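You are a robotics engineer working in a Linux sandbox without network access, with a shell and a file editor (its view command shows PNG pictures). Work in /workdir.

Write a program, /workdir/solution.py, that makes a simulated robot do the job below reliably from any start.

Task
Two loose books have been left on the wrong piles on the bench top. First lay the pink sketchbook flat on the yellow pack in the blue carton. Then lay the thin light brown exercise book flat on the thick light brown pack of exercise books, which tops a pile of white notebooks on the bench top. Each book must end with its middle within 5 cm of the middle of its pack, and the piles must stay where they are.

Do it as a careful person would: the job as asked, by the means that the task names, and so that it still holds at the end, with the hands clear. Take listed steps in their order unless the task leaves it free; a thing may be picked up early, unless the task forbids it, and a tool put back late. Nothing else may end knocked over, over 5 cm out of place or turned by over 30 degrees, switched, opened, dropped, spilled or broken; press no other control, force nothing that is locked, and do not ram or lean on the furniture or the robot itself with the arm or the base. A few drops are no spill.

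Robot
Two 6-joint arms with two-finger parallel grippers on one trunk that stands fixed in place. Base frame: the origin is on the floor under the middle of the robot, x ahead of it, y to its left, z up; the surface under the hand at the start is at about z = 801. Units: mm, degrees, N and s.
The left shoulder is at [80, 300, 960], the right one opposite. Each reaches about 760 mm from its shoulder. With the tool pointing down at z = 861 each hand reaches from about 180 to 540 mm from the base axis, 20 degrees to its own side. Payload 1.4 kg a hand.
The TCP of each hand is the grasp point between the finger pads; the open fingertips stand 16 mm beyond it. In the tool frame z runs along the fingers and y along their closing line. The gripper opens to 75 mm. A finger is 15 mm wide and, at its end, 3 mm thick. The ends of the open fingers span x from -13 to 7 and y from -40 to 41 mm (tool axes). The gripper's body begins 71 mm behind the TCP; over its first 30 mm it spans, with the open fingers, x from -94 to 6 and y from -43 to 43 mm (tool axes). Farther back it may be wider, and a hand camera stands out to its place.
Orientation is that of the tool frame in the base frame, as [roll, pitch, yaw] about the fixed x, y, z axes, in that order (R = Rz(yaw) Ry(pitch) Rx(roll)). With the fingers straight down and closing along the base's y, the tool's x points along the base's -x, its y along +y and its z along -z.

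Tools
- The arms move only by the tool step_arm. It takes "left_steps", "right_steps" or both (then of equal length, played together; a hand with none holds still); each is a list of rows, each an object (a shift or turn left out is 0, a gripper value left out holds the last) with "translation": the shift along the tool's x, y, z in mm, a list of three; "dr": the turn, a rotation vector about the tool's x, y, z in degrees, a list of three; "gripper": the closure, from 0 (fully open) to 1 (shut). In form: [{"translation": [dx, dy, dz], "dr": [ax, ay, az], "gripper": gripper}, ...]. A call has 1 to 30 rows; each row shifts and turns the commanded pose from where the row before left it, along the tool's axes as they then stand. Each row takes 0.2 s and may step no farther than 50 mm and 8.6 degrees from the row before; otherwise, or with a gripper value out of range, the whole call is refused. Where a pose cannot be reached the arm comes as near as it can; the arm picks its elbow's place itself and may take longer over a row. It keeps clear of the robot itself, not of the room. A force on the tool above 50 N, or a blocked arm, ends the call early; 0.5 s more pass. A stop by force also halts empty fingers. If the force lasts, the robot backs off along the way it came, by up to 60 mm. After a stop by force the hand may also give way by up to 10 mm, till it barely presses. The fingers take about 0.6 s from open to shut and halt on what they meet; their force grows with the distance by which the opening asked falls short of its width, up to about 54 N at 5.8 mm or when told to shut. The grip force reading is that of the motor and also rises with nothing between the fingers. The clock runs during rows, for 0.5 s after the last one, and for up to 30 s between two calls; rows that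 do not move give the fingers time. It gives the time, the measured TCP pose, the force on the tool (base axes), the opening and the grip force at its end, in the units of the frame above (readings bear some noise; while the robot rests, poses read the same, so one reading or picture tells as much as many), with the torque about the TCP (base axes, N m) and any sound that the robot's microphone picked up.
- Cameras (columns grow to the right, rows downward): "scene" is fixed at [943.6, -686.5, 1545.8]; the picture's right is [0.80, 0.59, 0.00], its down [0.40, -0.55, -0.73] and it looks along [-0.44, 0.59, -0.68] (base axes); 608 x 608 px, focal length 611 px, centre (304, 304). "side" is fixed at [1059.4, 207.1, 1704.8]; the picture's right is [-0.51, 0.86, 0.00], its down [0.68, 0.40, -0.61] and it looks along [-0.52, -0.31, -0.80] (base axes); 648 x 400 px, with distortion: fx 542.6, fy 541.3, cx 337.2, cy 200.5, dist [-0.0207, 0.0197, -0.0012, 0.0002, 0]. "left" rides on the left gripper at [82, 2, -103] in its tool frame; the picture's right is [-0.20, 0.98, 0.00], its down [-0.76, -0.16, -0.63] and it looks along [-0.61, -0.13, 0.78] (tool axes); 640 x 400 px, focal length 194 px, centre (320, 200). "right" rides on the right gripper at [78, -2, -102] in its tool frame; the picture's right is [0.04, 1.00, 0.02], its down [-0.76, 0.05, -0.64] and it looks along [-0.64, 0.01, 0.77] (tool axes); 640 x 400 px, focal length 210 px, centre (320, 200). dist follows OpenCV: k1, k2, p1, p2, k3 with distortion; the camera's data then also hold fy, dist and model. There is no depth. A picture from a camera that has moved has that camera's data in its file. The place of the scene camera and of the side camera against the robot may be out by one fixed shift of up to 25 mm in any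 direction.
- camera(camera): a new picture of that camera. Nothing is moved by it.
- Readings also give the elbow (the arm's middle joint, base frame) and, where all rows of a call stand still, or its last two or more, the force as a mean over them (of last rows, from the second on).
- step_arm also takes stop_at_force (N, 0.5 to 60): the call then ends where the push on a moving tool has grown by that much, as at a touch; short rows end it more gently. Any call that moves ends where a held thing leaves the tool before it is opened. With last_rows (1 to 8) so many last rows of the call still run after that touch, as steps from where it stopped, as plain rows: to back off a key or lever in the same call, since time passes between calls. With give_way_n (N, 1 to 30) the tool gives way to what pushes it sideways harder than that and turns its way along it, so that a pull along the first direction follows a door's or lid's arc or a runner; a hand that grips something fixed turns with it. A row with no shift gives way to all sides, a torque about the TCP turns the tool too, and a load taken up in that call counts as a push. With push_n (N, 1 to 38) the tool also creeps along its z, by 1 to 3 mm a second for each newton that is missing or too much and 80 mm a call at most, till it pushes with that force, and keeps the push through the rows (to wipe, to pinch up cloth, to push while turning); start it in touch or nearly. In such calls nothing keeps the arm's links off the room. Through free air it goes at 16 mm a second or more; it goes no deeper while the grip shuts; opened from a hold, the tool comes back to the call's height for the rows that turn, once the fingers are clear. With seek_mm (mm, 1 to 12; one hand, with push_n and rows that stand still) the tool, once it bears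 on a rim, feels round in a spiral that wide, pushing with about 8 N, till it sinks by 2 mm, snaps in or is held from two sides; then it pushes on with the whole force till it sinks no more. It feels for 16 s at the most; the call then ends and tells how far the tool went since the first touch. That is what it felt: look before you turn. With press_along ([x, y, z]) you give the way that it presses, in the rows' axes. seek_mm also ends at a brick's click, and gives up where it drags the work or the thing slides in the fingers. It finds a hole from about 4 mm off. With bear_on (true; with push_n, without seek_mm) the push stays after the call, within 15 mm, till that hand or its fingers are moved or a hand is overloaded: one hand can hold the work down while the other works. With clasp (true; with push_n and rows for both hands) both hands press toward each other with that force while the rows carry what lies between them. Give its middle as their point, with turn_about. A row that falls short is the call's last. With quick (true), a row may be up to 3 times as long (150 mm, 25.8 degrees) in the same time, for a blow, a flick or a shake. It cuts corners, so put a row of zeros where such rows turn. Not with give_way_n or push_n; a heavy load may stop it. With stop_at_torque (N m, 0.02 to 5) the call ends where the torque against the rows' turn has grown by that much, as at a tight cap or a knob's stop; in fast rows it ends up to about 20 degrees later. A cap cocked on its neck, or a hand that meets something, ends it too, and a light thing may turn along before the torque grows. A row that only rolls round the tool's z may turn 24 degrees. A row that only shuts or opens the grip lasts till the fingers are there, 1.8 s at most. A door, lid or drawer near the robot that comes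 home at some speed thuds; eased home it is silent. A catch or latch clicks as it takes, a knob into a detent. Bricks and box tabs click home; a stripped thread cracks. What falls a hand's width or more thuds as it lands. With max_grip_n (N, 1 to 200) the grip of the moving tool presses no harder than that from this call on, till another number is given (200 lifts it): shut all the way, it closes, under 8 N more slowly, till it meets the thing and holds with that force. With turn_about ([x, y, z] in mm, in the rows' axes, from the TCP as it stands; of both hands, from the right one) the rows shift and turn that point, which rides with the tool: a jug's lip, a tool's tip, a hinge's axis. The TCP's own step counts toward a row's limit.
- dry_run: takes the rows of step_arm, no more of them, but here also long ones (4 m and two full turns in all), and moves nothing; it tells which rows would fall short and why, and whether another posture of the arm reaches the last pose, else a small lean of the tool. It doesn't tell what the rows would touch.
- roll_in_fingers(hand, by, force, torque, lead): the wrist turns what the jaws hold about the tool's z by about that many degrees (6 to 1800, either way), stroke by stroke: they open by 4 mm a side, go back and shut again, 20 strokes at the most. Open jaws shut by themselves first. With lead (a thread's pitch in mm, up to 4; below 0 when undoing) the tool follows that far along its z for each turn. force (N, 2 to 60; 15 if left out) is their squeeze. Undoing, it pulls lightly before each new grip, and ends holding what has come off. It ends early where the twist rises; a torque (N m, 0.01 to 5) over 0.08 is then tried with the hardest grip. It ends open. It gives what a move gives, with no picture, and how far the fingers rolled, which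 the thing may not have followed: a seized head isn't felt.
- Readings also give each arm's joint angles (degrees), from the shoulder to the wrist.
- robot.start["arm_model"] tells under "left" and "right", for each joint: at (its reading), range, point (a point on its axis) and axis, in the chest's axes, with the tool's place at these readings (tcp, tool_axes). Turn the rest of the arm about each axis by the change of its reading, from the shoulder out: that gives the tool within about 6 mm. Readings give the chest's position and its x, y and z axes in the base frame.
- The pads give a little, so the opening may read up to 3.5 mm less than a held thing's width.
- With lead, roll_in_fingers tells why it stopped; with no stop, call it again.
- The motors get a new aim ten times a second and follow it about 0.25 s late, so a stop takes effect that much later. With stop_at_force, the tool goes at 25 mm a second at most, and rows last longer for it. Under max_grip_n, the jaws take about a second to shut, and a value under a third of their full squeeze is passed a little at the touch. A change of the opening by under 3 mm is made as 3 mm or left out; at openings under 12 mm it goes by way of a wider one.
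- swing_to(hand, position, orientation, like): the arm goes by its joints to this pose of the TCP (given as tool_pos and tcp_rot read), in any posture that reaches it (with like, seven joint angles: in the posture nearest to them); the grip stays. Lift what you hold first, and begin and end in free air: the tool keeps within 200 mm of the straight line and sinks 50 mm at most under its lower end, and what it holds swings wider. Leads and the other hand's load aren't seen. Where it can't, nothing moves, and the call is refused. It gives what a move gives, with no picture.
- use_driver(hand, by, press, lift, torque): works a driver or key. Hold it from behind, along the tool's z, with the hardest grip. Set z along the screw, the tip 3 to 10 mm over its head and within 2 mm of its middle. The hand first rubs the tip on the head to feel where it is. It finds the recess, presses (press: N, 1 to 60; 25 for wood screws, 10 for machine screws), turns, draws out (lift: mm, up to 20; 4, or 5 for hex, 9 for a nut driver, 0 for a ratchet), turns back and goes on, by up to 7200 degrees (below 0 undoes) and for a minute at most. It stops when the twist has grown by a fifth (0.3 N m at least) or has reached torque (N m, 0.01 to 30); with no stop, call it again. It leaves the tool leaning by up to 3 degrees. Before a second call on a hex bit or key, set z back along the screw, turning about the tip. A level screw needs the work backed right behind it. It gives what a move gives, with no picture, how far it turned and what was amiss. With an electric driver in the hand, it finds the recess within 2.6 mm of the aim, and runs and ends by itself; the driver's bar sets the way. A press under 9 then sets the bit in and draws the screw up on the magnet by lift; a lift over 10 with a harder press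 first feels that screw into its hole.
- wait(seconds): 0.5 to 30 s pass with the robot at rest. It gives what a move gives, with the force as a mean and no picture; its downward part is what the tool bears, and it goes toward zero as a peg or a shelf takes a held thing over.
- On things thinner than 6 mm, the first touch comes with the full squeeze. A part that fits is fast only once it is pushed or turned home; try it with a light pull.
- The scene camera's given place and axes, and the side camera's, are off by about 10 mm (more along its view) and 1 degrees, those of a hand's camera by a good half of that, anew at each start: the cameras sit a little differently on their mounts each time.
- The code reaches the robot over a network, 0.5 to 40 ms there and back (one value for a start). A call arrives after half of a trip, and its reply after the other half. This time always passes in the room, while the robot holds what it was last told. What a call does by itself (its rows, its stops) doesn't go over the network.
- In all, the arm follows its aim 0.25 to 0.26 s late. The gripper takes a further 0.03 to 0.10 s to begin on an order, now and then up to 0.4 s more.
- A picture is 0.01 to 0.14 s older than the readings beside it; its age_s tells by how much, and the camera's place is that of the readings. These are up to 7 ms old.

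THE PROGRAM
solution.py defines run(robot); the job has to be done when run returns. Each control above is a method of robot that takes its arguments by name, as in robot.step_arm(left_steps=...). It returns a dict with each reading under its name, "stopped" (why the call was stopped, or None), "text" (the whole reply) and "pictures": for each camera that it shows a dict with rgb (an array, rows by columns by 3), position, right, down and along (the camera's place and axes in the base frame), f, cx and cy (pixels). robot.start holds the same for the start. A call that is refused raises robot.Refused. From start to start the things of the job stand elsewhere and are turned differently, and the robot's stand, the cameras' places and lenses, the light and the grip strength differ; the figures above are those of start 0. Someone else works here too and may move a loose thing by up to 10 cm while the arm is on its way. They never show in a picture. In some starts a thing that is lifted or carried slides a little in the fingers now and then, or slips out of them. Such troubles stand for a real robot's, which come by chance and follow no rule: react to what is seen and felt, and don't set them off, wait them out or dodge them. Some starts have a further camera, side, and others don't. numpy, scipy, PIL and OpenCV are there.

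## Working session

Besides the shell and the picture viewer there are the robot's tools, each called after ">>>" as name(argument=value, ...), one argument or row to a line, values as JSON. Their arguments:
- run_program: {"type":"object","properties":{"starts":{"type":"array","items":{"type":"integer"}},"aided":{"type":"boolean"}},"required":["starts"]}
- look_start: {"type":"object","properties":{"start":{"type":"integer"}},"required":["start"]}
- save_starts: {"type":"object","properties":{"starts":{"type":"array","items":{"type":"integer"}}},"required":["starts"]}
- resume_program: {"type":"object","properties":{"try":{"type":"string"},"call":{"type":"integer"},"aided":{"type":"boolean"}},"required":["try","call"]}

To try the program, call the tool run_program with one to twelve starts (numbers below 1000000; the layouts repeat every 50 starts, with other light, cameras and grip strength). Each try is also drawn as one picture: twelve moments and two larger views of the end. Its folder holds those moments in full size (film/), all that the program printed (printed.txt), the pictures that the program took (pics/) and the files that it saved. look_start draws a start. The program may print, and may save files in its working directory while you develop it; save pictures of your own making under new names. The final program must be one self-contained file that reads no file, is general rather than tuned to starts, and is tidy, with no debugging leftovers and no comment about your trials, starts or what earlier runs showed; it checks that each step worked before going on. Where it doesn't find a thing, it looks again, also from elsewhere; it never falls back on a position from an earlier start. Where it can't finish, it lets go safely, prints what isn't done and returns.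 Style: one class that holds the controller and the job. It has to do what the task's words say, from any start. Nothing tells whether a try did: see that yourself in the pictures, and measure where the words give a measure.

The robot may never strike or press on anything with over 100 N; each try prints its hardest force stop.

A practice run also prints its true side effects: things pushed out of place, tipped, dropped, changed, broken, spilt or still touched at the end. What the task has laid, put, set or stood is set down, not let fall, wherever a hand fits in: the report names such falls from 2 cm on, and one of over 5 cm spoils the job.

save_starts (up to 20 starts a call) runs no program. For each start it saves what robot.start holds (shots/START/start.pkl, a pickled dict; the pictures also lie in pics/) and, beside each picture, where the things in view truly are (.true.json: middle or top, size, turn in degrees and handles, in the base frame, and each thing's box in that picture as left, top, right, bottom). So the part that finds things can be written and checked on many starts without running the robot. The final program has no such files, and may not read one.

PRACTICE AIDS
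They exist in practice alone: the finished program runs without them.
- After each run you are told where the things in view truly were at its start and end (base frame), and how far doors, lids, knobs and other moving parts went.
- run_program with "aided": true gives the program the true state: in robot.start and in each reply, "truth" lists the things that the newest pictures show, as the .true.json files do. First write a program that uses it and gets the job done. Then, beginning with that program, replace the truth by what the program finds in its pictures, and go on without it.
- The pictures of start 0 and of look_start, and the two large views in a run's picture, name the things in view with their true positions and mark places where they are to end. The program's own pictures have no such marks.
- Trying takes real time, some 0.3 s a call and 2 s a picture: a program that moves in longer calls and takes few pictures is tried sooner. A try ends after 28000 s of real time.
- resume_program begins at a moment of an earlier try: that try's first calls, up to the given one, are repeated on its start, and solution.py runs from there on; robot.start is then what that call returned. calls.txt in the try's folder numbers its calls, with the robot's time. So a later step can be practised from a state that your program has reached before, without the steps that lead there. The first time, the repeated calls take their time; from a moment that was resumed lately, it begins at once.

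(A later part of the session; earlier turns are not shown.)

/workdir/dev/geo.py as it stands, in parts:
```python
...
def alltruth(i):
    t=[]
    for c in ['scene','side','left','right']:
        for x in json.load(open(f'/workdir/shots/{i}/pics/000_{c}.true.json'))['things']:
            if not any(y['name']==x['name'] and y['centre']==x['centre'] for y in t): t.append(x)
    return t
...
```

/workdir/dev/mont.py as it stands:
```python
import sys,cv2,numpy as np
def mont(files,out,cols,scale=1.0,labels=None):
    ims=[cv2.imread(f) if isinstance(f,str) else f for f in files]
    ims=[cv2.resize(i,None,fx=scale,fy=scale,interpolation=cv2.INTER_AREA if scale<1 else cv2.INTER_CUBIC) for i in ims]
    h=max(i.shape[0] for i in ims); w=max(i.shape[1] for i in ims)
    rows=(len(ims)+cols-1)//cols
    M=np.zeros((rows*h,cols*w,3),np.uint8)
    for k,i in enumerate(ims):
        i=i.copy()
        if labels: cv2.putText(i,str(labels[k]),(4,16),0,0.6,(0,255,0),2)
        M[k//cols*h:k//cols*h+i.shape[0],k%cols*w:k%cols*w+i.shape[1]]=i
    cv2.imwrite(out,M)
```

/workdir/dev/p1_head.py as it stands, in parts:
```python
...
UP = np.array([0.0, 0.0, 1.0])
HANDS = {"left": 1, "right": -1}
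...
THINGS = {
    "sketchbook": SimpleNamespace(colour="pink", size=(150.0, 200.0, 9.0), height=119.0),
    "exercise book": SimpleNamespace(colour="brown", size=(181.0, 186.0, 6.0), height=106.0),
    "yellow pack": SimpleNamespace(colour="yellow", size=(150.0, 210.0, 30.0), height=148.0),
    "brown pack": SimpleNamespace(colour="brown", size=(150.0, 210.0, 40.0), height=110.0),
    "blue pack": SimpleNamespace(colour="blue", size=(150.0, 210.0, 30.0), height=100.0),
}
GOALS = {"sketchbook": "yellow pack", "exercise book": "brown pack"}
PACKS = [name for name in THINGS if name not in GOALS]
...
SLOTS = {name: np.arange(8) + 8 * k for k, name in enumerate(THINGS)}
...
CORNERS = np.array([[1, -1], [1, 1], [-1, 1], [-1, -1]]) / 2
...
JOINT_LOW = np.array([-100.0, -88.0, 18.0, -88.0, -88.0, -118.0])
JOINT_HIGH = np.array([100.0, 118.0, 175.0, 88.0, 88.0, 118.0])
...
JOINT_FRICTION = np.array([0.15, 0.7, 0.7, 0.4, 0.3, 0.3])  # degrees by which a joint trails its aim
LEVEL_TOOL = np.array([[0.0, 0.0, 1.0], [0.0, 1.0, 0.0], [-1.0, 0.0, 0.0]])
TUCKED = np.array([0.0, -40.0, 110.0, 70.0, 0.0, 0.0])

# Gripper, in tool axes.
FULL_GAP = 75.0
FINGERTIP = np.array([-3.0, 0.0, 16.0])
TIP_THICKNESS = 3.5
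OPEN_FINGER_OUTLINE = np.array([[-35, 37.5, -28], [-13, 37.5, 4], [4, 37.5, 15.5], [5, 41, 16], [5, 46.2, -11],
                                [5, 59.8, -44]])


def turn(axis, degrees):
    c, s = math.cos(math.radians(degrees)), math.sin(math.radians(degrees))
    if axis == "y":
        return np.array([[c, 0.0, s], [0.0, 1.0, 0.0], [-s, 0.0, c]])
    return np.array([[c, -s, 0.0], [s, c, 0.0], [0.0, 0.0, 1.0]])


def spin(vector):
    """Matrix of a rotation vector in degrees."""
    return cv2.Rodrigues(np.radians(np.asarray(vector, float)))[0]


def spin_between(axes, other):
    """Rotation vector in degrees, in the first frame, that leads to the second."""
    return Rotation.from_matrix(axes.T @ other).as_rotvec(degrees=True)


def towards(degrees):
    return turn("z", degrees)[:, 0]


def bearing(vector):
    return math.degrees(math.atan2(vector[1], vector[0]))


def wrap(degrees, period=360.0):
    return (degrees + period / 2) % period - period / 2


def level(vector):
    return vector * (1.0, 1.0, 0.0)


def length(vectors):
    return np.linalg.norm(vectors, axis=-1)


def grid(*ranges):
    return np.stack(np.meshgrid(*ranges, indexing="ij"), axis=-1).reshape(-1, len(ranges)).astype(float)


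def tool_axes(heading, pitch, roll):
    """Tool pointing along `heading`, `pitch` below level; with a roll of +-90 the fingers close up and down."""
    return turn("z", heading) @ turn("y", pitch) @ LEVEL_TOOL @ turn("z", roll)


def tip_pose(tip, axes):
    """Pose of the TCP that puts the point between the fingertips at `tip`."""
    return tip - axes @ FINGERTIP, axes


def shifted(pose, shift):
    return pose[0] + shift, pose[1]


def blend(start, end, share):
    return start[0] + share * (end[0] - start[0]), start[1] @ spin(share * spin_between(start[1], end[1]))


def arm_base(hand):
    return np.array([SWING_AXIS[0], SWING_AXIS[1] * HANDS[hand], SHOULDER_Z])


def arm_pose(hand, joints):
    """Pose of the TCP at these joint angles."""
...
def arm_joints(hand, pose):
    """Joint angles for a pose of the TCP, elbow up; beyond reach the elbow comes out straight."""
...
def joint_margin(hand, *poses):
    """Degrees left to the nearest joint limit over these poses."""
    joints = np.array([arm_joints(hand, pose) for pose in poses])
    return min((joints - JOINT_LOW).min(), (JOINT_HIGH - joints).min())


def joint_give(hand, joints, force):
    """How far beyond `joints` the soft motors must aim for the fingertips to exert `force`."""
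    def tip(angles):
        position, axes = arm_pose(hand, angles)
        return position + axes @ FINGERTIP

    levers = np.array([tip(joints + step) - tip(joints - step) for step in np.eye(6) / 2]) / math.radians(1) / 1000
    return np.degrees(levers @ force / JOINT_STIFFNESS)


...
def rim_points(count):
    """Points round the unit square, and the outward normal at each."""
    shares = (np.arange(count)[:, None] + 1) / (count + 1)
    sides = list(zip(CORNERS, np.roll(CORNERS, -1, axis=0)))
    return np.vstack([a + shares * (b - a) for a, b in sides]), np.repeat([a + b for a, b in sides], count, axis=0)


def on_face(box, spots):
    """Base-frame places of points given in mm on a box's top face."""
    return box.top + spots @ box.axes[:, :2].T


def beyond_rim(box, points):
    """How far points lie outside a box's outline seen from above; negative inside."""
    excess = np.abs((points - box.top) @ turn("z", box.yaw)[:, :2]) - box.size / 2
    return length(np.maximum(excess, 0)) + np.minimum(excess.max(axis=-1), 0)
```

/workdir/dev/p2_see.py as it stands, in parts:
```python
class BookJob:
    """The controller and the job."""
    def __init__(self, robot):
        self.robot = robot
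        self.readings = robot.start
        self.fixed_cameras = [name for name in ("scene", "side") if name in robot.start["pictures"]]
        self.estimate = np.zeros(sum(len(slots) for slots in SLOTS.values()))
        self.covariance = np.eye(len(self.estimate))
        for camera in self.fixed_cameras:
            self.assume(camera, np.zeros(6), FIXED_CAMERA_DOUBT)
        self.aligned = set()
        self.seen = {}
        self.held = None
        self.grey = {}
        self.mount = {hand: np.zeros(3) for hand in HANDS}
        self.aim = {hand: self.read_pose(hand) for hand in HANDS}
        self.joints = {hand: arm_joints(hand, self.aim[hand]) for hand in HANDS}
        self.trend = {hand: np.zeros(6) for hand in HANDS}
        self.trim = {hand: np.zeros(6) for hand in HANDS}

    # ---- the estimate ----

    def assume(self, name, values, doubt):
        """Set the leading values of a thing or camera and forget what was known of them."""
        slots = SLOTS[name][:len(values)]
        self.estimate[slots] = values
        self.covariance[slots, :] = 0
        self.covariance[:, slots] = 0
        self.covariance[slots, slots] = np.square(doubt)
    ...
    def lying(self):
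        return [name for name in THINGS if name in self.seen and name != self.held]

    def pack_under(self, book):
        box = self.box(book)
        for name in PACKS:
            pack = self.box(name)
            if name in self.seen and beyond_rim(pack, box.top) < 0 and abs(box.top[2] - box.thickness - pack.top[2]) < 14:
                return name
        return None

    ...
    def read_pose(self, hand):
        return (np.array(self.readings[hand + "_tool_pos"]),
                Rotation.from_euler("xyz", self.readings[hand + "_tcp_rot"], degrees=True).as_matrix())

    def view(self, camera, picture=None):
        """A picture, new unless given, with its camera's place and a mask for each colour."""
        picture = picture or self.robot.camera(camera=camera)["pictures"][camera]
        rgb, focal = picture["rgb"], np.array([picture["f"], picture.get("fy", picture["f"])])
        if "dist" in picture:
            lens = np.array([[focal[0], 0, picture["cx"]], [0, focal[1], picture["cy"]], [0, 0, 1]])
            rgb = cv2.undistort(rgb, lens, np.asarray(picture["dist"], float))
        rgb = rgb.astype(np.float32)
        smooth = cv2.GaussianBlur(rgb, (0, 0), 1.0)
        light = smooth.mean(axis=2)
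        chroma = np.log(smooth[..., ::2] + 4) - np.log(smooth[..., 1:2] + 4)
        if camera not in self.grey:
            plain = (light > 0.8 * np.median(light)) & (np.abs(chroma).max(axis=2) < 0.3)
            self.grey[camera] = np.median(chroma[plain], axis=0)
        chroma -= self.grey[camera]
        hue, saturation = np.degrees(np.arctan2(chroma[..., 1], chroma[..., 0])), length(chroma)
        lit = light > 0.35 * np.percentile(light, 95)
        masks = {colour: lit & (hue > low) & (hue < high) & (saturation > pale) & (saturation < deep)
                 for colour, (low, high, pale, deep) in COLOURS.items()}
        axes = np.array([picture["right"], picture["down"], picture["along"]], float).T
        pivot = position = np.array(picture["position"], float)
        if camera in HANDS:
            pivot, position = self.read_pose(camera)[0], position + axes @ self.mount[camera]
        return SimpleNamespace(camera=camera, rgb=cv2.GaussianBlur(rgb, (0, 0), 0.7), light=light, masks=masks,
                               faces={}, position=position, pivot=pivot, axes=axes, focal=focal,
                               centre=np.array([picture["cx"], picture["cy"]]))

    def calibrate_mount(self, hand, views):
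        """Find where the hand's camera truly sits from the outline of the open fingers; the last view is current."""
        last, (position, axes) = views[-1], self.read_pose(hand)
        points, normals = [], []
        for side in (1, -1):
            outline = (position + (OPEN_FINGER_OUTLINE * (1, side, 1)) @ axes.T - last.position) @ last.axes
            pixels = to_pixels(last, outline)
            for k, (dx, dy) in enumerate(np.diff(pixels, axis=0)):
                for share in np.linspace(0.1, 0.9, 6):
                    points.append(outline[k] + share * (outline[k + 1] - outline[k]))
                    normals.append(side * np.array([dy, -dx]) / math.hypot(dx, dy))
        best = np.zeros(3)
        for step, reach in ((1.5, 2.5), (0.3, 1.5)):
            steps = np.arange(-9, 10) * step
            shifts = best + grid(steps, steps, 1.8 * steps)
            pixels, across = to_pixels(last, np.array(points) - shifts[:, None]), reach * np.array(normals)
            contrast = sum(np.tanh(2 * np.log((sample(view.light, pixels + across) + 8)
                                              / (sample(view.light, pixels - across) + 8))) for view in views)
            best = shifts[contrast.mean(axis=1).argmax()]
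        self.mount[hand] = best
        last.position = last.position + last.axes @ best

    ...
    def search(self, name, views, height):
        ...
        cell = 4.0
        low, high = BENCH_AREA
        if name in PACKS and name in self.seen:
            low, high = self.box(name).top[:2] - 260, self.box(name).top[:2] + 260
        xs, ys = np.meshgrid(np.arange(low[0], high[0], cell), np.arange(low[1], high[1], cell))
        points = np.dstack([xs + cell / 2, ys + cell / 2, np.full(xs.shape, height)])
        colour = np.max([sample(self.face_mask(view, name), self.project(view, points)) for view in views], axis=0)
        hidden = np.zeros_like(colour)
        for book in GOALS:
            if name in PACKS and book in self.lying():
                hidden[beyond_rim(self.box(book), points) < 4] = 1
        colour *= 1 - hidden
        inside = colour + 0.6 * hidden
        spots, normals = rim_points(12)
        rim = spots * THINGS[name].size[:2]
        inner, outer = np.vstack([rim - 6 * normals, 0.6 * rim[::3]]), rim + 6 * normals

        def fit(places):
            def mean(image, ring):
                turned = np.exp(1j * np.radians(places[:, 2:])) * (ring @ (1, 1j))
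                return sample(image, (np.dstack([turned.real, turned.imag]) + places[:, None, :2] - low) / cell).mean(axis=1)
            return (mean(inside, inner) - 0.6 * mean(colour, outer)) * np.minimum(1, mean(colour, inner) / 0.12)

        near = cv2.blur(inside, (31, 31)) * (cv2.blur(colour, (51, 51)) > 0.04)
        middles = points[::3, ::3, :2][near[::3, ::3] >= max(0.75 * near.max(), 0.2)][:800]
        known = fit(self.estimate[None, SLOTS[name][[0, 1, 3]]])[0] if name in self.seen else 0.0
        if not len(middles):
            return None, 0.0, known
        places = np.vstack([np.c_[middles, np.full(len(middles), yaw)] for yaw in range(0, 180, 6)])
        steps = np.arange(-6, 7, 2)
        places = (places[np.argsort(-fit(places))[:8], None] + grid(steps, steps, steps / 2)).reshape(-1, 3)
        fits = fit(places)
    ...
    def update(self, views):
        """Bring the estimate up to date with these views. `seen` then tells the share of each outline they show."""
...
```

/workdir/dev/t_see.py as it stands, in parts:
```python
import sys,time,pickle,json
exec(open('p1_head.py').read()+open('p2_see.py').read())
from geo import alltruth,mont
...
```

View /workdir/dev/m.png

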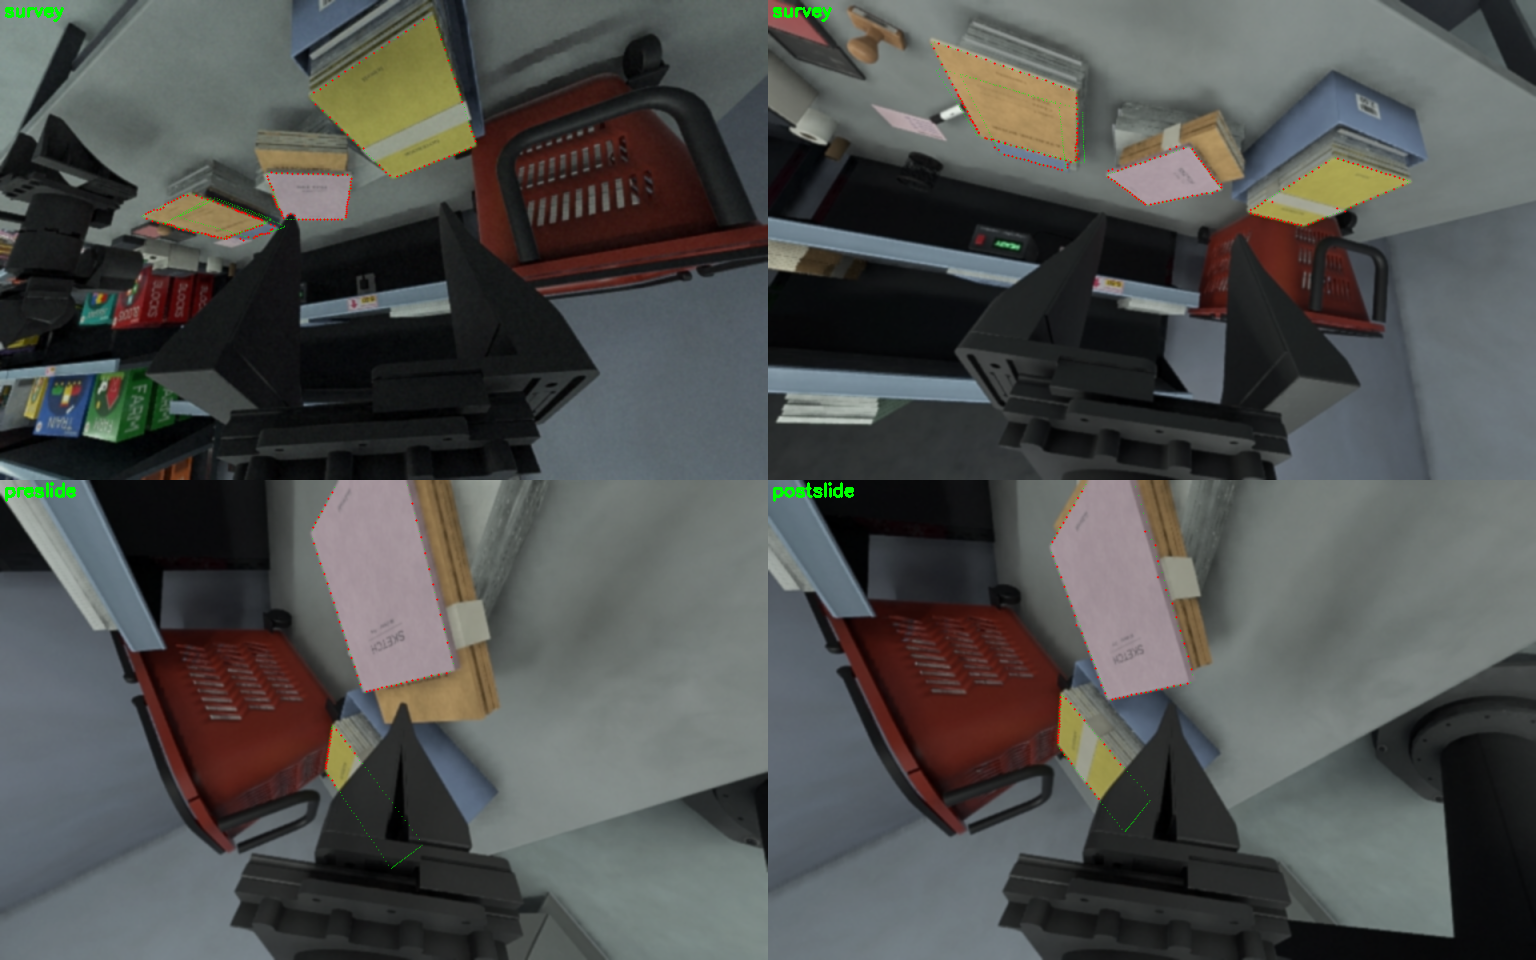

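```bash
cd /workdir/dev; python3 - <<'E'
import re
h=open('p1_head.py').read()
h=h.replace('''    "brown pack": SimpleNamespace(colour="brown", size=(150.0, 210.0, 40.0), height=110.0),
    "blue pack": SimpleNamespace(colour="blue", size=(150.0, 210.0, 30.0), height=100.0),
''','''    "blue pack": SimpleNamespace(colour="blue", size=(150.0, 210.0, 30.0), height=100.0),
    "brown pack": SimpleNamespace(colour="brown", size=(150.0, 210.0, 40.0), height=110.0),
''')
h=h.replace('''TUCKED = np.array([0.0, -40.0, 110.0, 70.0, 0.0, 0.0])
''','''TUCKED = (-40.0, 110.0, 70.0, 0.0, 0.0)  # postures, without the swing
SURVEYING = (10.0, 55.0, 80.0, 0.0, 0.0)
''')
h=h.replace('''TIP_THICKNESS = 3.5
''','')
h=h.replace('''                                [5, 59.8, -44]])
''','''                                [5, 59.8, -44]])
# Sections of the hand: z, lowest x, highest x and y of the outer face (of a finger: from its inner face).
FINGER_SECTIONS = [(16, -6, 5, 3.5), (-4, -18, 6, 7), (-20, -31, 8, 13), (-44, -48, 10, 24), (-65, -60, 12, 28)]
BODY_SECTIONS = [(-68, -100, 12, 47), (-100, -100, 12, 47), (-135, -85, 0, 40), (-170, -90, 0, 48), (-215, -90, 0, 48),
                 (-82, 65, 105, 27), (-110, 50, 115, 27), (-140, 20, 105, 27)]

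# Handling, in mm, degrees and N.
BITE = 24.0  # how far the fingertips go in from a book's edge
PINCH_GAP, RELEASE_GAP = 48.0, 34.0
DROOP = 4.0  # of a book in the fingers
BOOK_WEIGHT, PACK_WEIGHT = 1.8, 6.0
SLIDE_PRESS, SLIDE_DRAG = 6.0, 3.0
WELL_CENTRED, CENTRED = 30.0, 45.0
''')
h=h.replace('''def tip_pose(tip, axes):
    """Pose of the TCP that puts the point between the fingertips at `tip`."""
    return tip - axes @ FINGERTIP, axes
''','''def tip_pose(tip, axes, gap=0.0):
    """Pose of the TCP that puts the lower fingertip at `tip` when the fingers are `gap` apart."""
    return tip - axes @ FINGERTIP + axes[:, 1] * math.copysign(gap / 2, axes[2, 1]), axes


def hand_points(pose, gap):
    """Points on the outside of the fingers, the gripper's body and the camera."""
    sections = [(z, low, high, y + gap / 2) for z, low, high, y in FINGER_SECTIONS] + BODY_SECTIONS
    points = [(x, side * y, z) for z, low, high, y in sections for x in (low, (low + high) / 2, high) for side in (1, -1)]
    return pose[0] + np.array(points) @ pose[1].T
''')
h=h.replace('''def blend(start, end, share):
    return start[0] + share * (end[0] - start[0]), start[1] @ spin(share * spin_between(start[1], end[1]))
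''','''def straight_path(start, end, step, turn_step):
    """Poses that lead from one pose to another in steps of at most so many mm and degrees."""
    shift, rotation = end[0] - start[0], spin_between(start[1], end[1])
    count = math.ceil(max(1, length(shift) / step, length(rotation) / turn_step))
    return [(start[0] + share * shift, start[1] @ spin(share * rotation)) for share in np.arange(1, count + 1) / count]
''')
open('p1_head.py','w').write(h)

s=open('p2_see.py').read()
a=s.index('        self.mount = {');b=s.index('    # ---- the estimate')
s=s[:a]+'''        self.arms = {hand: SimpleNamespace(mount=np.zeros(3), error=(np.zeros(3), np.eye(3)), gap=FULL_GAP, out=False)
                     for hand in HANDS}
        for hand in HANDS:
            self.restart_from_readings(hand)

'''+s[b:]
s=s.replace('self.mount[camera]','self.arms[camera].mount').replace('self.mount[hand]','self.arms[hand].mount')
s=s.replace('''        for book in GOALS:
            if name in PACKS and book in self.lying():
                hidden[beyond_rim(self.box(book), points) < 4] = 1
        colour *= 1 - hidden
''','''        free = np.ones_like(colour)
        for other in set(self.lying()) - {name}:
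            distance = beyond_rim(self.box(other), points)
            if THINGS[other].colour == THINGS[name].colour or (name in PACKS and other in GOALS):
                hidden[distance < 4] = 1
            elif name in PACKS:
                free[distance < 60] = 0
        colour *= 1 - hidden
''')
s=s.replace("near = cv2.blur(inside, (31, 31)) * (","near = free * cv2.blur(inside, (31, 31)) * (")
s+='''
    def look(self, hand):
        """Look with the hand's camera and the fixed ones, and learn where the hand truly is."""
        self.update([self.view(camera) for camera in (*self.fixed_cameras, hand)])
        error, axes = self.estimate[SLOTS[hand]], self.read_pose(hand)[1]
        self.arms[hand].error = error[:3] @ axes, axes.T @ spin(error[3:]) @ axes
'''
open('p2_see.py','w').write(s)
E
cat > p3_move.py <<'E'

    # ---- moving ----

    def restart_from_readings(self, hand):
        arm = self.arms[hand]
        arm.aim = self.read_pose(hand)
        arm.joints = arm_joints(hand, arm.aim)
        arm.lead, arm.trim, arm.force = np.zeros(6), np.zeros(6), np.zeros(3)

    def drive(self, hand, path, gap=None, force=None):
        """Follow a path of joint angles while the gap and the force at the fingertips go over to new values.

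        The motors aim beyond the path by what friction, the force and the trim take from the soft joints."""
        arm, rows = self.arms[hand], []
        gaps = np.linspace(arm.gap, arm.gap if gap is None else gap, len(path) + 1)[1:]
        forces = np.linspace(arm.force, arm.force if force is None else force, len(path) + 1)[1:]
        for joints, opening, push in zip(path, gaps, forces):
            arm.lead = np.clip(arm.lead + 3 * (joints - arm.joints), -JOINT_FRICTION, JOINT_FRICTION)
            arm.joints, arm.gap, arm.force = joints, opening, push
            motors = np.clip(joints + arm.lead + arm.trim + joint_give(hand, joints, push), JOINT_LOW, JOINT_HIGH)
            for aim in straight_path(arm.aim, arm_pose(hand, motors), 48, 8.4):
                rows.append({"translation": ((aim[0] - arm.aim[0]) @ arm.aim[1]).tolist(),
                             "dr": spin_between(arm.aim[1], aim[1]).tolist(), "gripper": float(1 - opening / FULL_GAP)})
                arm.aim = aim
        for first in range(0, len(rows), 30):
            self.readings = self.robot.step_arm(**{hand + "_steps": rows[first:first + 30]})
            if self.readings["stopped"] or "out of reach" in self.readings["text"]:
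                self.restart_from_readings(hand)
                raise RuntimeError(f"the {hand} arm fell short: {self.readings['stopped'] or 'out of reach'}")

    def as_read(self, hand, pose):
        """What the tool's pose reads when it truly is `pose`."""
        shift, rotation = self.arms[hand].error
        axes = pose[1] @ rotation.T
        return pose[0] - axes @ shift, axes

    def move(self, hand, pose, step=20.0, gap=None, force=None):
        poses = straight_path(arm_pose(hand, self.arms[hand].joints), self.as_read(hand, pose), step, step / 4)
        self.drive(hand, [arm_joints(hand, each) for each in poses], gap, force)

    def grip(self, hand, gap):
        """Set the gap, give the fingers time and return the gap that they reach."""
        self.arms[hand].gap = gap
        self.drive(hand, [self.arms[hand].joints] * 3)
        return self.readings[hand + "_finger_gap"]

    def settle(self, hand, within=3.0):
        """Push the motors' aim on until the joints have got where they should be."""
        arm = self.arms[hand]
        for _ in range(5):
            pose = self.read_pose(hand)
            if length(pose[0] - arm_pose(hand, arm.joints)[0]) < within:
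                break
            lead = arm.lead + np.clip(arm.joints - arm_joints(hand, pose), -1.5, 1.5)
            arm.lead = np.clip(lead, -JOINT_FRICTION, JOINT_FRICTION)
            arm.trim = arm.trim + 0.8 * (lead - arm.lead)
            self.drive(hand, [arm.joints] * 2)

    def swing(self, hand, *postures, gap=None):
        """Go through these joint angles, in free air."""
        path = [self.arms[hand].joints]
        for joints in postures:
            count = len(straight_path(arm_pose(hand, path[-1]), arm_pose(hand, joints), 36, 7))
            path.extend(np.linspace(path[-1], joints, count + 1)[1:])
        self.arms[hand].trim = np.zeros(6)
        self.drive(hand, path[1:], gap, np.zeros(3))

    def reach_out(self, hand, pose, gap):
        """Bring the tucked hand down to a pose near the piles."""
        joints = arm_joints(hand, pose)
        self.arms[hand].out = True
        self.swing(hand, (joints[0], *TUCKED), raised(hand, joints), joints, gap=gap)

    def withdraw(self, hand):
        """Take the hand up and back from the piles."""
        joints = self.arms[hand].joints
        self.swing(hand, raised(hand, joints), (joints[0], *TUCKED), gap=FULL_GAP)
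        self.arms[hand].out = False
E
python3 - <<'E'
h=open('/workdir/dev/p1_head.py').read()
h=h.replace('''def joint_give(''','''def raised(hand, joints):
    """These joint angles with the shoulder turned back so that the hand comes up by about a hand's width."""
    reach = length(arm_pose(hand, joints)[0] - arm_base(hand))
    return joints - np.array([0, math.degrees(110 / reach), 0, 0, 0, 0])


def joint_give(''')
h+='''

def moved(box, shift):
    return SimpleNamespace(**{**vars(box), "top": box.top + shift})
'''
open('/workdir/dev/p1_head.py','w').write(h)
E
cat > p4_plan.py <<'E'

    # ---- planning ----

    def clearance(self, poses, gap, ignore=None):
        """Least distance of the hand from the things, and from the wider piles and the carton under the packs."""
        points = np.vstack([hand_points(pose, gap) for pose in poses])
        least = np.inf
        for name in set(self.lying()) - {ignore}:
            box = self.box(name)
            aside, above = beyond_rim(box, points), points[:, 2] - box.top[2]
            least = min(least, np.maximum(aside, above).min())
            if name in PACKS:
                least = min(least, np.maximum(aside - 42, above + 40).min())
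        return least

    @staticmethod
    def pinch_poses(grasp, box):
        """The poses by which a grasp takes the book that lies at `box`."""
        heading = box.yaw + grasp.angle
        axes, ahead = tool_axes(heading, grasp.pitch, grasp.roll), towards(heading)
        tip = on_face(box, grasp.spot)
        inside = tip_pose(tip - UP * (box.thickness + 13), axes, PINCH_GAP)
        slope = math.radians(grasp.pitch)
        lifted = tip + grasp.span * (UP * math.sin(slope) + ahead * (1 - math.cos(slope))) - UP * box.thickness / 2
        return SimpleNamespace(look=shifted(inside, 45 * UP - 68 * ahead), back=shifted(inside, -68 * ahead),
                               front=shifted(inside, -45 * ahead), inside=inside, shut=tip_pose(lifted, axes))

    def grasps(self, book):
        """Ways to pinch the book, the best first, each with the slide that must come before it."""
        box, pack = self.box(book), self.box(self.pack_under(book))
        spots = np.vstack([rim_points(5)[0], CORNERS]) * (box.size - 2 * BITE)
        found = []
        for spot, slant, hand in itertools.product(spots, (0, 12, -12, 24, -24), HANDS):
            tip, angle = on_face(box, spot), bearing(-spot) + slant
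            bend = abs(wrap(box.yaw + angle - bearing(tip - arm_base(hand))))
            if bend > 55:
                continue
            slides = [np.zeros(3)] if beyond_rim(pack, tip) > 3 else []
            for quarter in range(4):
                outward = towards(pack.yaw + 90 * quarter)
                distance = pack.size[quarter % 2] / 2 + 17 - (tip - pack.top) @ outward
                if distance > 6 and beyond_rim(pack, box.top + distance * outward) < -25:
                    slides.append(distance * outward)
            span = ((CORNERS * box.size - spot) @ towards(angle)[:2]).max()
            for slide, roll, pitch in itertools.product(slides, (90, -90), (10, 15, 20, 26)):
                cost = (0.2 * length(spot) + 0.5 * abs(slant) + 0.15 * bend + pitch + 3 * (roll * HANDS[hand] < 0)
                        + 0.5 * length(slide) + 25 * slide.any())
                found.append(SimpleNamespace(cost=cost, hand=hand, spot=spot, angle=angle, span=span, roll=roll,
                                             pitch=pitch, slide=slide))
        return sorted(found, key=lambda grasp: grasp.cost)

    def plan_lay(self, book, grasp, start, pack):
        """The poses that carry the pinched book from `start` and set it down on the pack, or None."""
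        hand, goal, thickness = grasp.hand, self.box(pack), THINGS[book].size[2]
        middle = goal.top + 6 * towards(bearing(start[0] - goal.top))
        direct, present = bearing(goal.top - arm_base(hand)), bearing(start[1][:, 2])
        floor = max(goal.top[2], self.box(book).top[2] - thickness) + 20
        ways = sorted(itertools.product((6, 10, 15, 20, 26), direct + np.arange(-80, 81, 10)),
                      key=lambda way: way[0] + 0.1 * abs(way[1] - present) + 0.05 * abs(way[1] - direct))

        def hang(pitch):
            return grasp.span * math.sin(math.radians(pitch + DROOP)) + thickness / 2

        lift = shifted(start, UP * (floor + hang(grasp.pitch) - (start[0] + start[1] @ FINGERTIP)[2]))
        for pitch, heading in ways:
            ahead = towards(heading)
            tip = middle + turn("z", heading - grasp.angle)[:, :2] @ grasp.spot - 5 * ahead
            down = tip_pose(tip + UP * hang(pitch), tool_axes(heading, pitch, grasp.roll))
            over = shifted(down, UP * (floor - goal.top[2]) - 20 * ahead)
            if joint_margin(hand, over, down) < 6:
                continue
            loose = tip_pose(tip + 8 * UP, tool_axes(heading, 30, grasp.roll), RELEASE_GAP)
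            out = shifted(loose, 3 * UP - 60 * ahead)
            if (joint_margin(hand, loose, out, lift, *straight_path(lift, over, 60, 20)) > 5
                    and self.clearance([down], thickness, book) > 4
                    and self.clearance([loose, out], RELEASE_GAP, book) > 3):
                return SimpleNamespace(lift=lift, over=over, down=down, loose=loose, out=out,
                                       place=(*(middle + UP * thickness), heading - grasp.angle))
        return None

    def plan_stroke(self, book, slide, spot=(0.0, 0.0)):
        """Where shut fingers can press on the book to drag its `spot` by `slide`, or by part of it; else None.

        A pack may stand out over the front of its pile, so the load on it has to stay near its middle or behind."""
        box, pack = self.box(book), self.box(self.pack_under(book))
        direction = slide / length(slide)
        starts = on_face(box, grid(np.linspace(-0.5, 0.5, 13), np.linspace(-0.5, 0.5, 15)) * (box.size - 32))
        off_line = np.abs(np.cross(direction, starts - on_face(box, 0.3 * np.asarray(spot)))[:, 2])
        options = []
        for share in (1.0, 0.7, 0.45):
            stroke = share * slide + 4 * direction
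            ends = starts + stroke
            load = (SLIDE_PRESS * (np.minimum(starts, ends) - pack.top) + SLIDE_DRAG * (pack.thickness + box.thickness)
                    * direction + BOOK_WEIGHT * (box.top + np.minimum(stroke, 0) - pack.top))[:, 0]
            load /= SLIDE_PRESS + BOOK_WEIGHT + PACK_WEIGHT
            safe = (np.maximum(beyond_rim(pack, starts), beyond_rim(pack, ends)) < -8) & (load > -8) & (off_line < 55)
            costs = 0.5 * off_line + 1.5 * np.abs(load - 6) + 80 * (1 - share)
            options += [(costs[k], starts[k], stroke) for k in np.flatnonzero(safe)]
        hands = sorted(HANDS, key=lambda hand: length(box.top - arm_base(hand)))
        for _, start, stroke in sorted(options, key=lambda option: option[0]):
            for hand, pitch, side in itertools.product(hands, (45, 37), (1, -1)):
                if length(start - arm_base(hand)) > 740:
                    continue
                down = tip_pose(start + 2 * UP, tool_axes(bearing(start - arm_base(hand)), pitch, 90 * side * HANDS[hand]))
                look = shifted(down, 60 * UP - 90 * level(down[1][:, 2]))
                above = [shifted(down, 12 * UP), shifted(down, 12 * UP + stroke), look]
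                if joint_margin(hand, *above) > 5 and self.clearance(above, 0) > 10:
                    return SimpleNamespace(hand=hand, look=look, down=down, shift=stroke)
        return None

    def plan_grasp(self, book):
        """The best grasp from which the book can be laid on its pack, with the stroke it needs first; else None."""
        box, strokes = self.box(book), {}
        for grasp in self.grasps(book):
            poses = self.pinch_poses(grasp, moved(box, grasp.slide))
            if (joint_margin(grasp.hand, poses.back, poses.inside, poses.shut, poses.look) < 5
                    or self.clearance([poses.back, poses.front, poses.inside], PINCH_GAP, book) < 3):
                continue
            key = (*grasp.slide, *grasp.spot)
            if grasp.slide.any() and key not in strokes:
                strokes[key] = self.plan_stroke(book, grasp.slide, grasp.spot)
            grasp.stroke = strokes.get(key)
            if (grasp.stroke or not grasp.slide.any()) and self.plan_lay(book, grasp, poses.shut, GOALS[book]):
                return grasp
        return None
E
cat > t_plan.py <<'E'
import sys,time,pickle,json
exec(''.join(open(f).read() for f in ('p1_head.py','p2_see.py','p3_move.py','p4_plan.py')))
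from geo import alltruth,mont
np.set_printoptions(precision=0,suppress=True,linewidth=220)
def named(t):
    o={}
    for x in t:
        n={'sketchbook':'sketchbook','exercise book':'exercise book','exercise book pack of six':'brown pack'}.get(x['name'])
        if x['name']=='small notebook pack of five' and x['size'][2]<33: n='yellow pack' if x['centre'][1]>50 else 'blue pack'
        if n:o[n]=np.r_[np.array(x['centre'])+UP*x['size'][2]/2,x['yaw']]
    return o
def make(i):
    s=pickle.load(open(f'/workdir/shots/{i}/start.pkl','rb'));T=named(alltruth(i))
    j=BookJob(SimpleNamespace(start=s))
    for n in T: j.estimate[SLOTS[n]]=np.r_[T[n],0,0,THINGS[n].size[:2]];j.seen[n]=1
    return j
def desc(j,book):
    t0=time.time();g=j.plan_grasp(book);t=time.time()-t0
    if not g: return f'NONE {t:.1f}s',None
    b=j.box(book);L=j.plan_lay(book,g,j.pinch_poses(g,moved(b,g.slide)).shut,GOALS[book])
    d=f"{g.hand[0]}{'+-'[g.roll*HANDS[g.hand]<0]} sp{g.spot.astype(int)} hd{wrap(b.yaw+g.angle):.0f} sl{wrap(g.angle-bearing(-g.spot)):.0f} p{g.pitch} lay{bearing(L.down[1][:,2]):.0f}/{np.degrees(np.arcsin(-L.down[1][2,2])):.0f}"
    if g.stroke: d+=f" S{g.slide[:2].astype(int)}{g.stroke.hand[0]}{length(g.stroke.shift):.0f}"
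    return d+f' {t:.1f}s',L
if __name__=='__main__':
  for i in (map(int,sys.argv[1:]) if sys.argv[1:] else range(40)):
    j=make(i);b=j.box('brown pack');oh=bearing(j.box('sketchbook').top-b.top)
    d,L=desc(j,'sketchbook')
    j.estimate[SLOTS['sketchbook'][:4]]=L.place if L else (*(j.box('yellow pack').top+9*UP),0)
    print(i,b.top[:2].astype(int),f'oh{oh:.0f}',d,'|',desc(j,'exercise book')[0])
E
python3 t_plan.py
```

```text
0 [ 696 -133] oh117 r+ sp[51  0] hd16 sl0 p10 lay20/6 S[-30  -8]r26 0.1s | r+ sp[  0 -69] hd0 sl0 p10 lay5/6 0.0s
1 [694 -46] oh134 l+ sp[ 51 -76] hd2 sl24 p10 lay2/6 0.0s | r+ sp[  0 -69] hd0 sl0 p10 lay2/6 0.0s
2 [645  -1] oh48 l+ sp[51 50] hd-8 sl0 p10 lay-10/6 S[-19  25]l37 0.0s | r+ sp[  0 -69] hd-7 sl0 p10 lay-3/6 0.0s
3 [657  -7] oh124 r+ sp[51  0] hd23 sl0 p10 lay29/6 S[-29 -12]l26 0.1s | r+ sp[  0 -69] hd2 sl0 p10 lay6/6 0.0s
4 [684 106] oh-114 l+ sp[-51 -76] hd21 sl0 p10 lay15/6 0.1s | r+ sp[ 22 -69] hd15 sl0 p10 lay13/6 0.0s
5 [657 133] oh152 l+ sp[ 34 -76] hd-14 sl0 p10 lay-5/6 0.0s | r+ sp[  0 -69] hd0 sl0 p10 lay6/6 0.0s
6 [666 125] oh-12 l+ sp[-51  76] hd11 sl0 p10 lay11/6 S[-19 -45]l54 0.0s | r+ sp[ 22 -69] hd14 sl0 p10 lay15/6 0.0s
7 [677 -64] oh180 l+ sp[-17 -76] hd-23 sl0 p10 lay-19/6 0.0s | r+ sp[ 22 -69] hd13 sl0 p10 lay11/6 0.0s
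8 [673 -78] oh103 r+ sp[51 25] hd27 sl0 p10 lay26/6 S[-31   0]r26 0.0s | r+ sp[  0 -69] hd2 sl0 p10 lay-0/6 0.0s
9 [612  17] oh-34 r+ sp[-51  25] hd19 sl0 p10 lay32/6 S[-34 -34]r53 0.0s | r+ sp[  0 -69] hd3 sl0 p10 lay10/6 0.0s
10 [642 200] oh-23 l+ sp[-51  50] hd10 sl0 p10 lay8/6 S[-28 -41]l54 0.0s | r+ sp[ 22 -69] hd17 sl0 p10 lay21/6 0.0s
11 [643 -73] oh74 r+ sp[51 25] hd-1 sl0 p10 lay16/6 S[-29  14]r37 0.0s | r+ sp[-22 -69] hd-20 sl0 p10 lay-19/6 0.0s
12 [641 -16] oh-75 r+ sp[-51 -76] hd47 sl-12 p10 lay45/6 0.0s | r+ sp[  0 -69] hd0 sl0 p10 lay6/6 0.0s
13 [625 159] oh-79 l+ sp[-51  25] hd-26 sl0 p10 lay-6/6 S[-50   0]l39 0.1s | r+ sp[ 22 -69] hd23 sl0 p10 lay29/6 0.0s
14 [652 171] oh38 l- sp[51 76] hd18 sl24 p10 lay16/6 S[-15  29]l37 0.1s | r+ sp[ 22 -69] hd25 sl0 p10 lay29/6 0.0s
15 [ 695 -157] oh112 r+ sp[51  0] hd11 sl0 p10 lay16/6 S[-31  -6]r27 0.1s | r+ sp[  0 -69] hd-1 sl0 p10 lay3/6 0.0s
16 [672 -54] oh-22 r+ sp[-51  25] hd31 sl0 p10 lay33/6 S[-27 -42]r54 0.0s | r+ sp[  0 -69] hd4 sl0 p10 lay2/6 0.0s
17 [627  45] oh-66 r+ sp[-51   0] hd14 sl0 p10 lay41/6 S[-47 -11]l53 0.0s | r+ sp[  0 -69] hd0 sl0 p10 lay1/6 0.0s
18 [708  16] oh91 l+ sp[51  0] hd-10 sl0 p10 lay-9/6 S[-31   5]l18 0.0s | r+ sp[ 22 -69] hd11 sl0 p10 lay16/6 0.0s
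19 [701 -21] oh52 l+ sp[51 50] hd-4 sl0 p10 lay-4/6 S[-21  24]r36 0.0s | r+ sp[  0 -69] hd0 sl0 p10 lay4/6 0.0s
20 [689 -16] oh63 r+ sp[51 50] hd7 sl0 p10 lay37/6 S[-25  19]r36 0.0s | r+ sp[  0 -69] hd3 sl0 p10 lay4/6 0.0s
21 [614 -42] oh23 r+ sp[-16  76] hd25 sl0 p10 lay26/6 S[-88 -18]r68 0.1s | r+ sp[  0 -69] hd-1 sl0 p10 lay5/6 0.0s
22 [690  14] oh47 l+ sp[51 76] hd3 sl0 p10 lay-2/6 S[-20  26]l37 0.0s | r+ sp[  0 -69] hd5 sl0 p10 lay6/6 0.0s
23 [660  49] oh13 r+ sp[-51  76] hd36 sl0 p10 lay48/6 S[  1 -49]l53 0.0s | r+ sp[  0 -69] hd-3 sl0 p10 lay0/6 0.0s
24 [670 -25] oh33 r+ sp[51 76] hd11 sl24 p10 lay37/6 S[-11  29]l36 0.0s | r+ sp[  0 -69] hd3 sl0 p10 lay4/6 0.0s
25 [661 -92] oh-8 r+ sp[-51  50] hd27 sl0 p10 lay30/6 S[-15 -46]r53 0.0s | r+ sp[  0 -69] hd-4 sl0 p10 lay-1/6 0.0s
26 [652 126] oh127 l+ sp[ 51 -25] hd-0 sl0 p10 lay2/6 S[-28 -14]l18 0.1s | r+ sp[ 22 -69] hd21 sl0 p10 lay26/6 0.0s
27 [622 137] oh6 l+ sp[-51  76] hd6 sl-24 p10 lay10/6 S[ -3 -49]l53 0.1s | r+ sp[ 22 -69] hd11 sl0 p10 lay18/6 0.0s
28 [610 -59] oh-127 r+ sp[-34 -76] hd19 sl0 p10 lay26/6 0.0s | r+ sp[-22 -69] hd-23 sl0 p10 lay-6/6 0.0s
29 [684 -10] oh-123 r+ sp[-34 -76] hd22 sl0 p10 lay27/6 0.0s | r+ sp[  0 -69] hd3 sl0 p10 lay5/6 0.0s
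30 [713  85] oh-175 l+ sp[  0 -76] hd-6 sl0 p10 lay-6/6 0.0s | r+ sp[  0 -69] hd3 sl0 p10 lay11/6 0.0s
31 [565 -62] oh-24 r+ sp[-51  25] hd28 sl0 p10 lay29/6 S[-29 -40]r54 0.0s | r+ sp[-22 -69] hd-24 sl0 p10 lay-25/6 0.0s
32 [ 621 -102] oh56 r+ sp[51 50] hd-0 sl0 p10 lay16/6 S[-22  22]r37 0.0s | r+ sp[-22 -69] hd-22 sl0 p10 lay-21/6 0.0s
33 [547   2] oh166 l+ sp[ 34 -76] hd-1 sl0 p10 lay14/6 0.0s | r+ sp[-22 -69] hd-13 sl0 p10 lay-8/6 0.0s
34 [658  82] oh-136 l+ sp[-34 -76] hd8 sl0 p10 lay5/6 0.1s | r+ sp[  0 -69] hd0 sl0 p10 lay3/6 0.0s
35 [665   4] oh27 l+ sp[51 76] hd-18 sl0 p20 lay-20/6 S[-8 30]l36 0.0s | r+ sp[ 22 -69] hd11 sl0 p10 lay17/6 0.0s
36 [782 -25] oh130 l- sp[ 51 -76] hd-3 sl24 p26 lay-4/6 0.1s | r+ sp[  0 -69] hd4 sl0 p10 lay11/6 0.0s
37 [674  76] oh57 l+ sp[51 50] hd1 sl0 p10 lay7/6 S[-23  22]l37 0.0s | r+ sp[  0 -69] hd1 sl0 p10 lay1/6 0.0s
38 [637  19] oh11 r+ sp[-51  76] hd34 sl0 p10 lay39/6 S[  0 -50]l54 0.0s | r+ sp[  0 -69] hd-3 sl0 p10 lay-1/6 0.0s
39 [626 -70] oh134 l+ sp[ 51 -76] hd-11 sl12 p10 lay-11/6 0.0s | r+ sp[-22 -69] hd-25 sl0 p10 lay-18/6 0.0s
```

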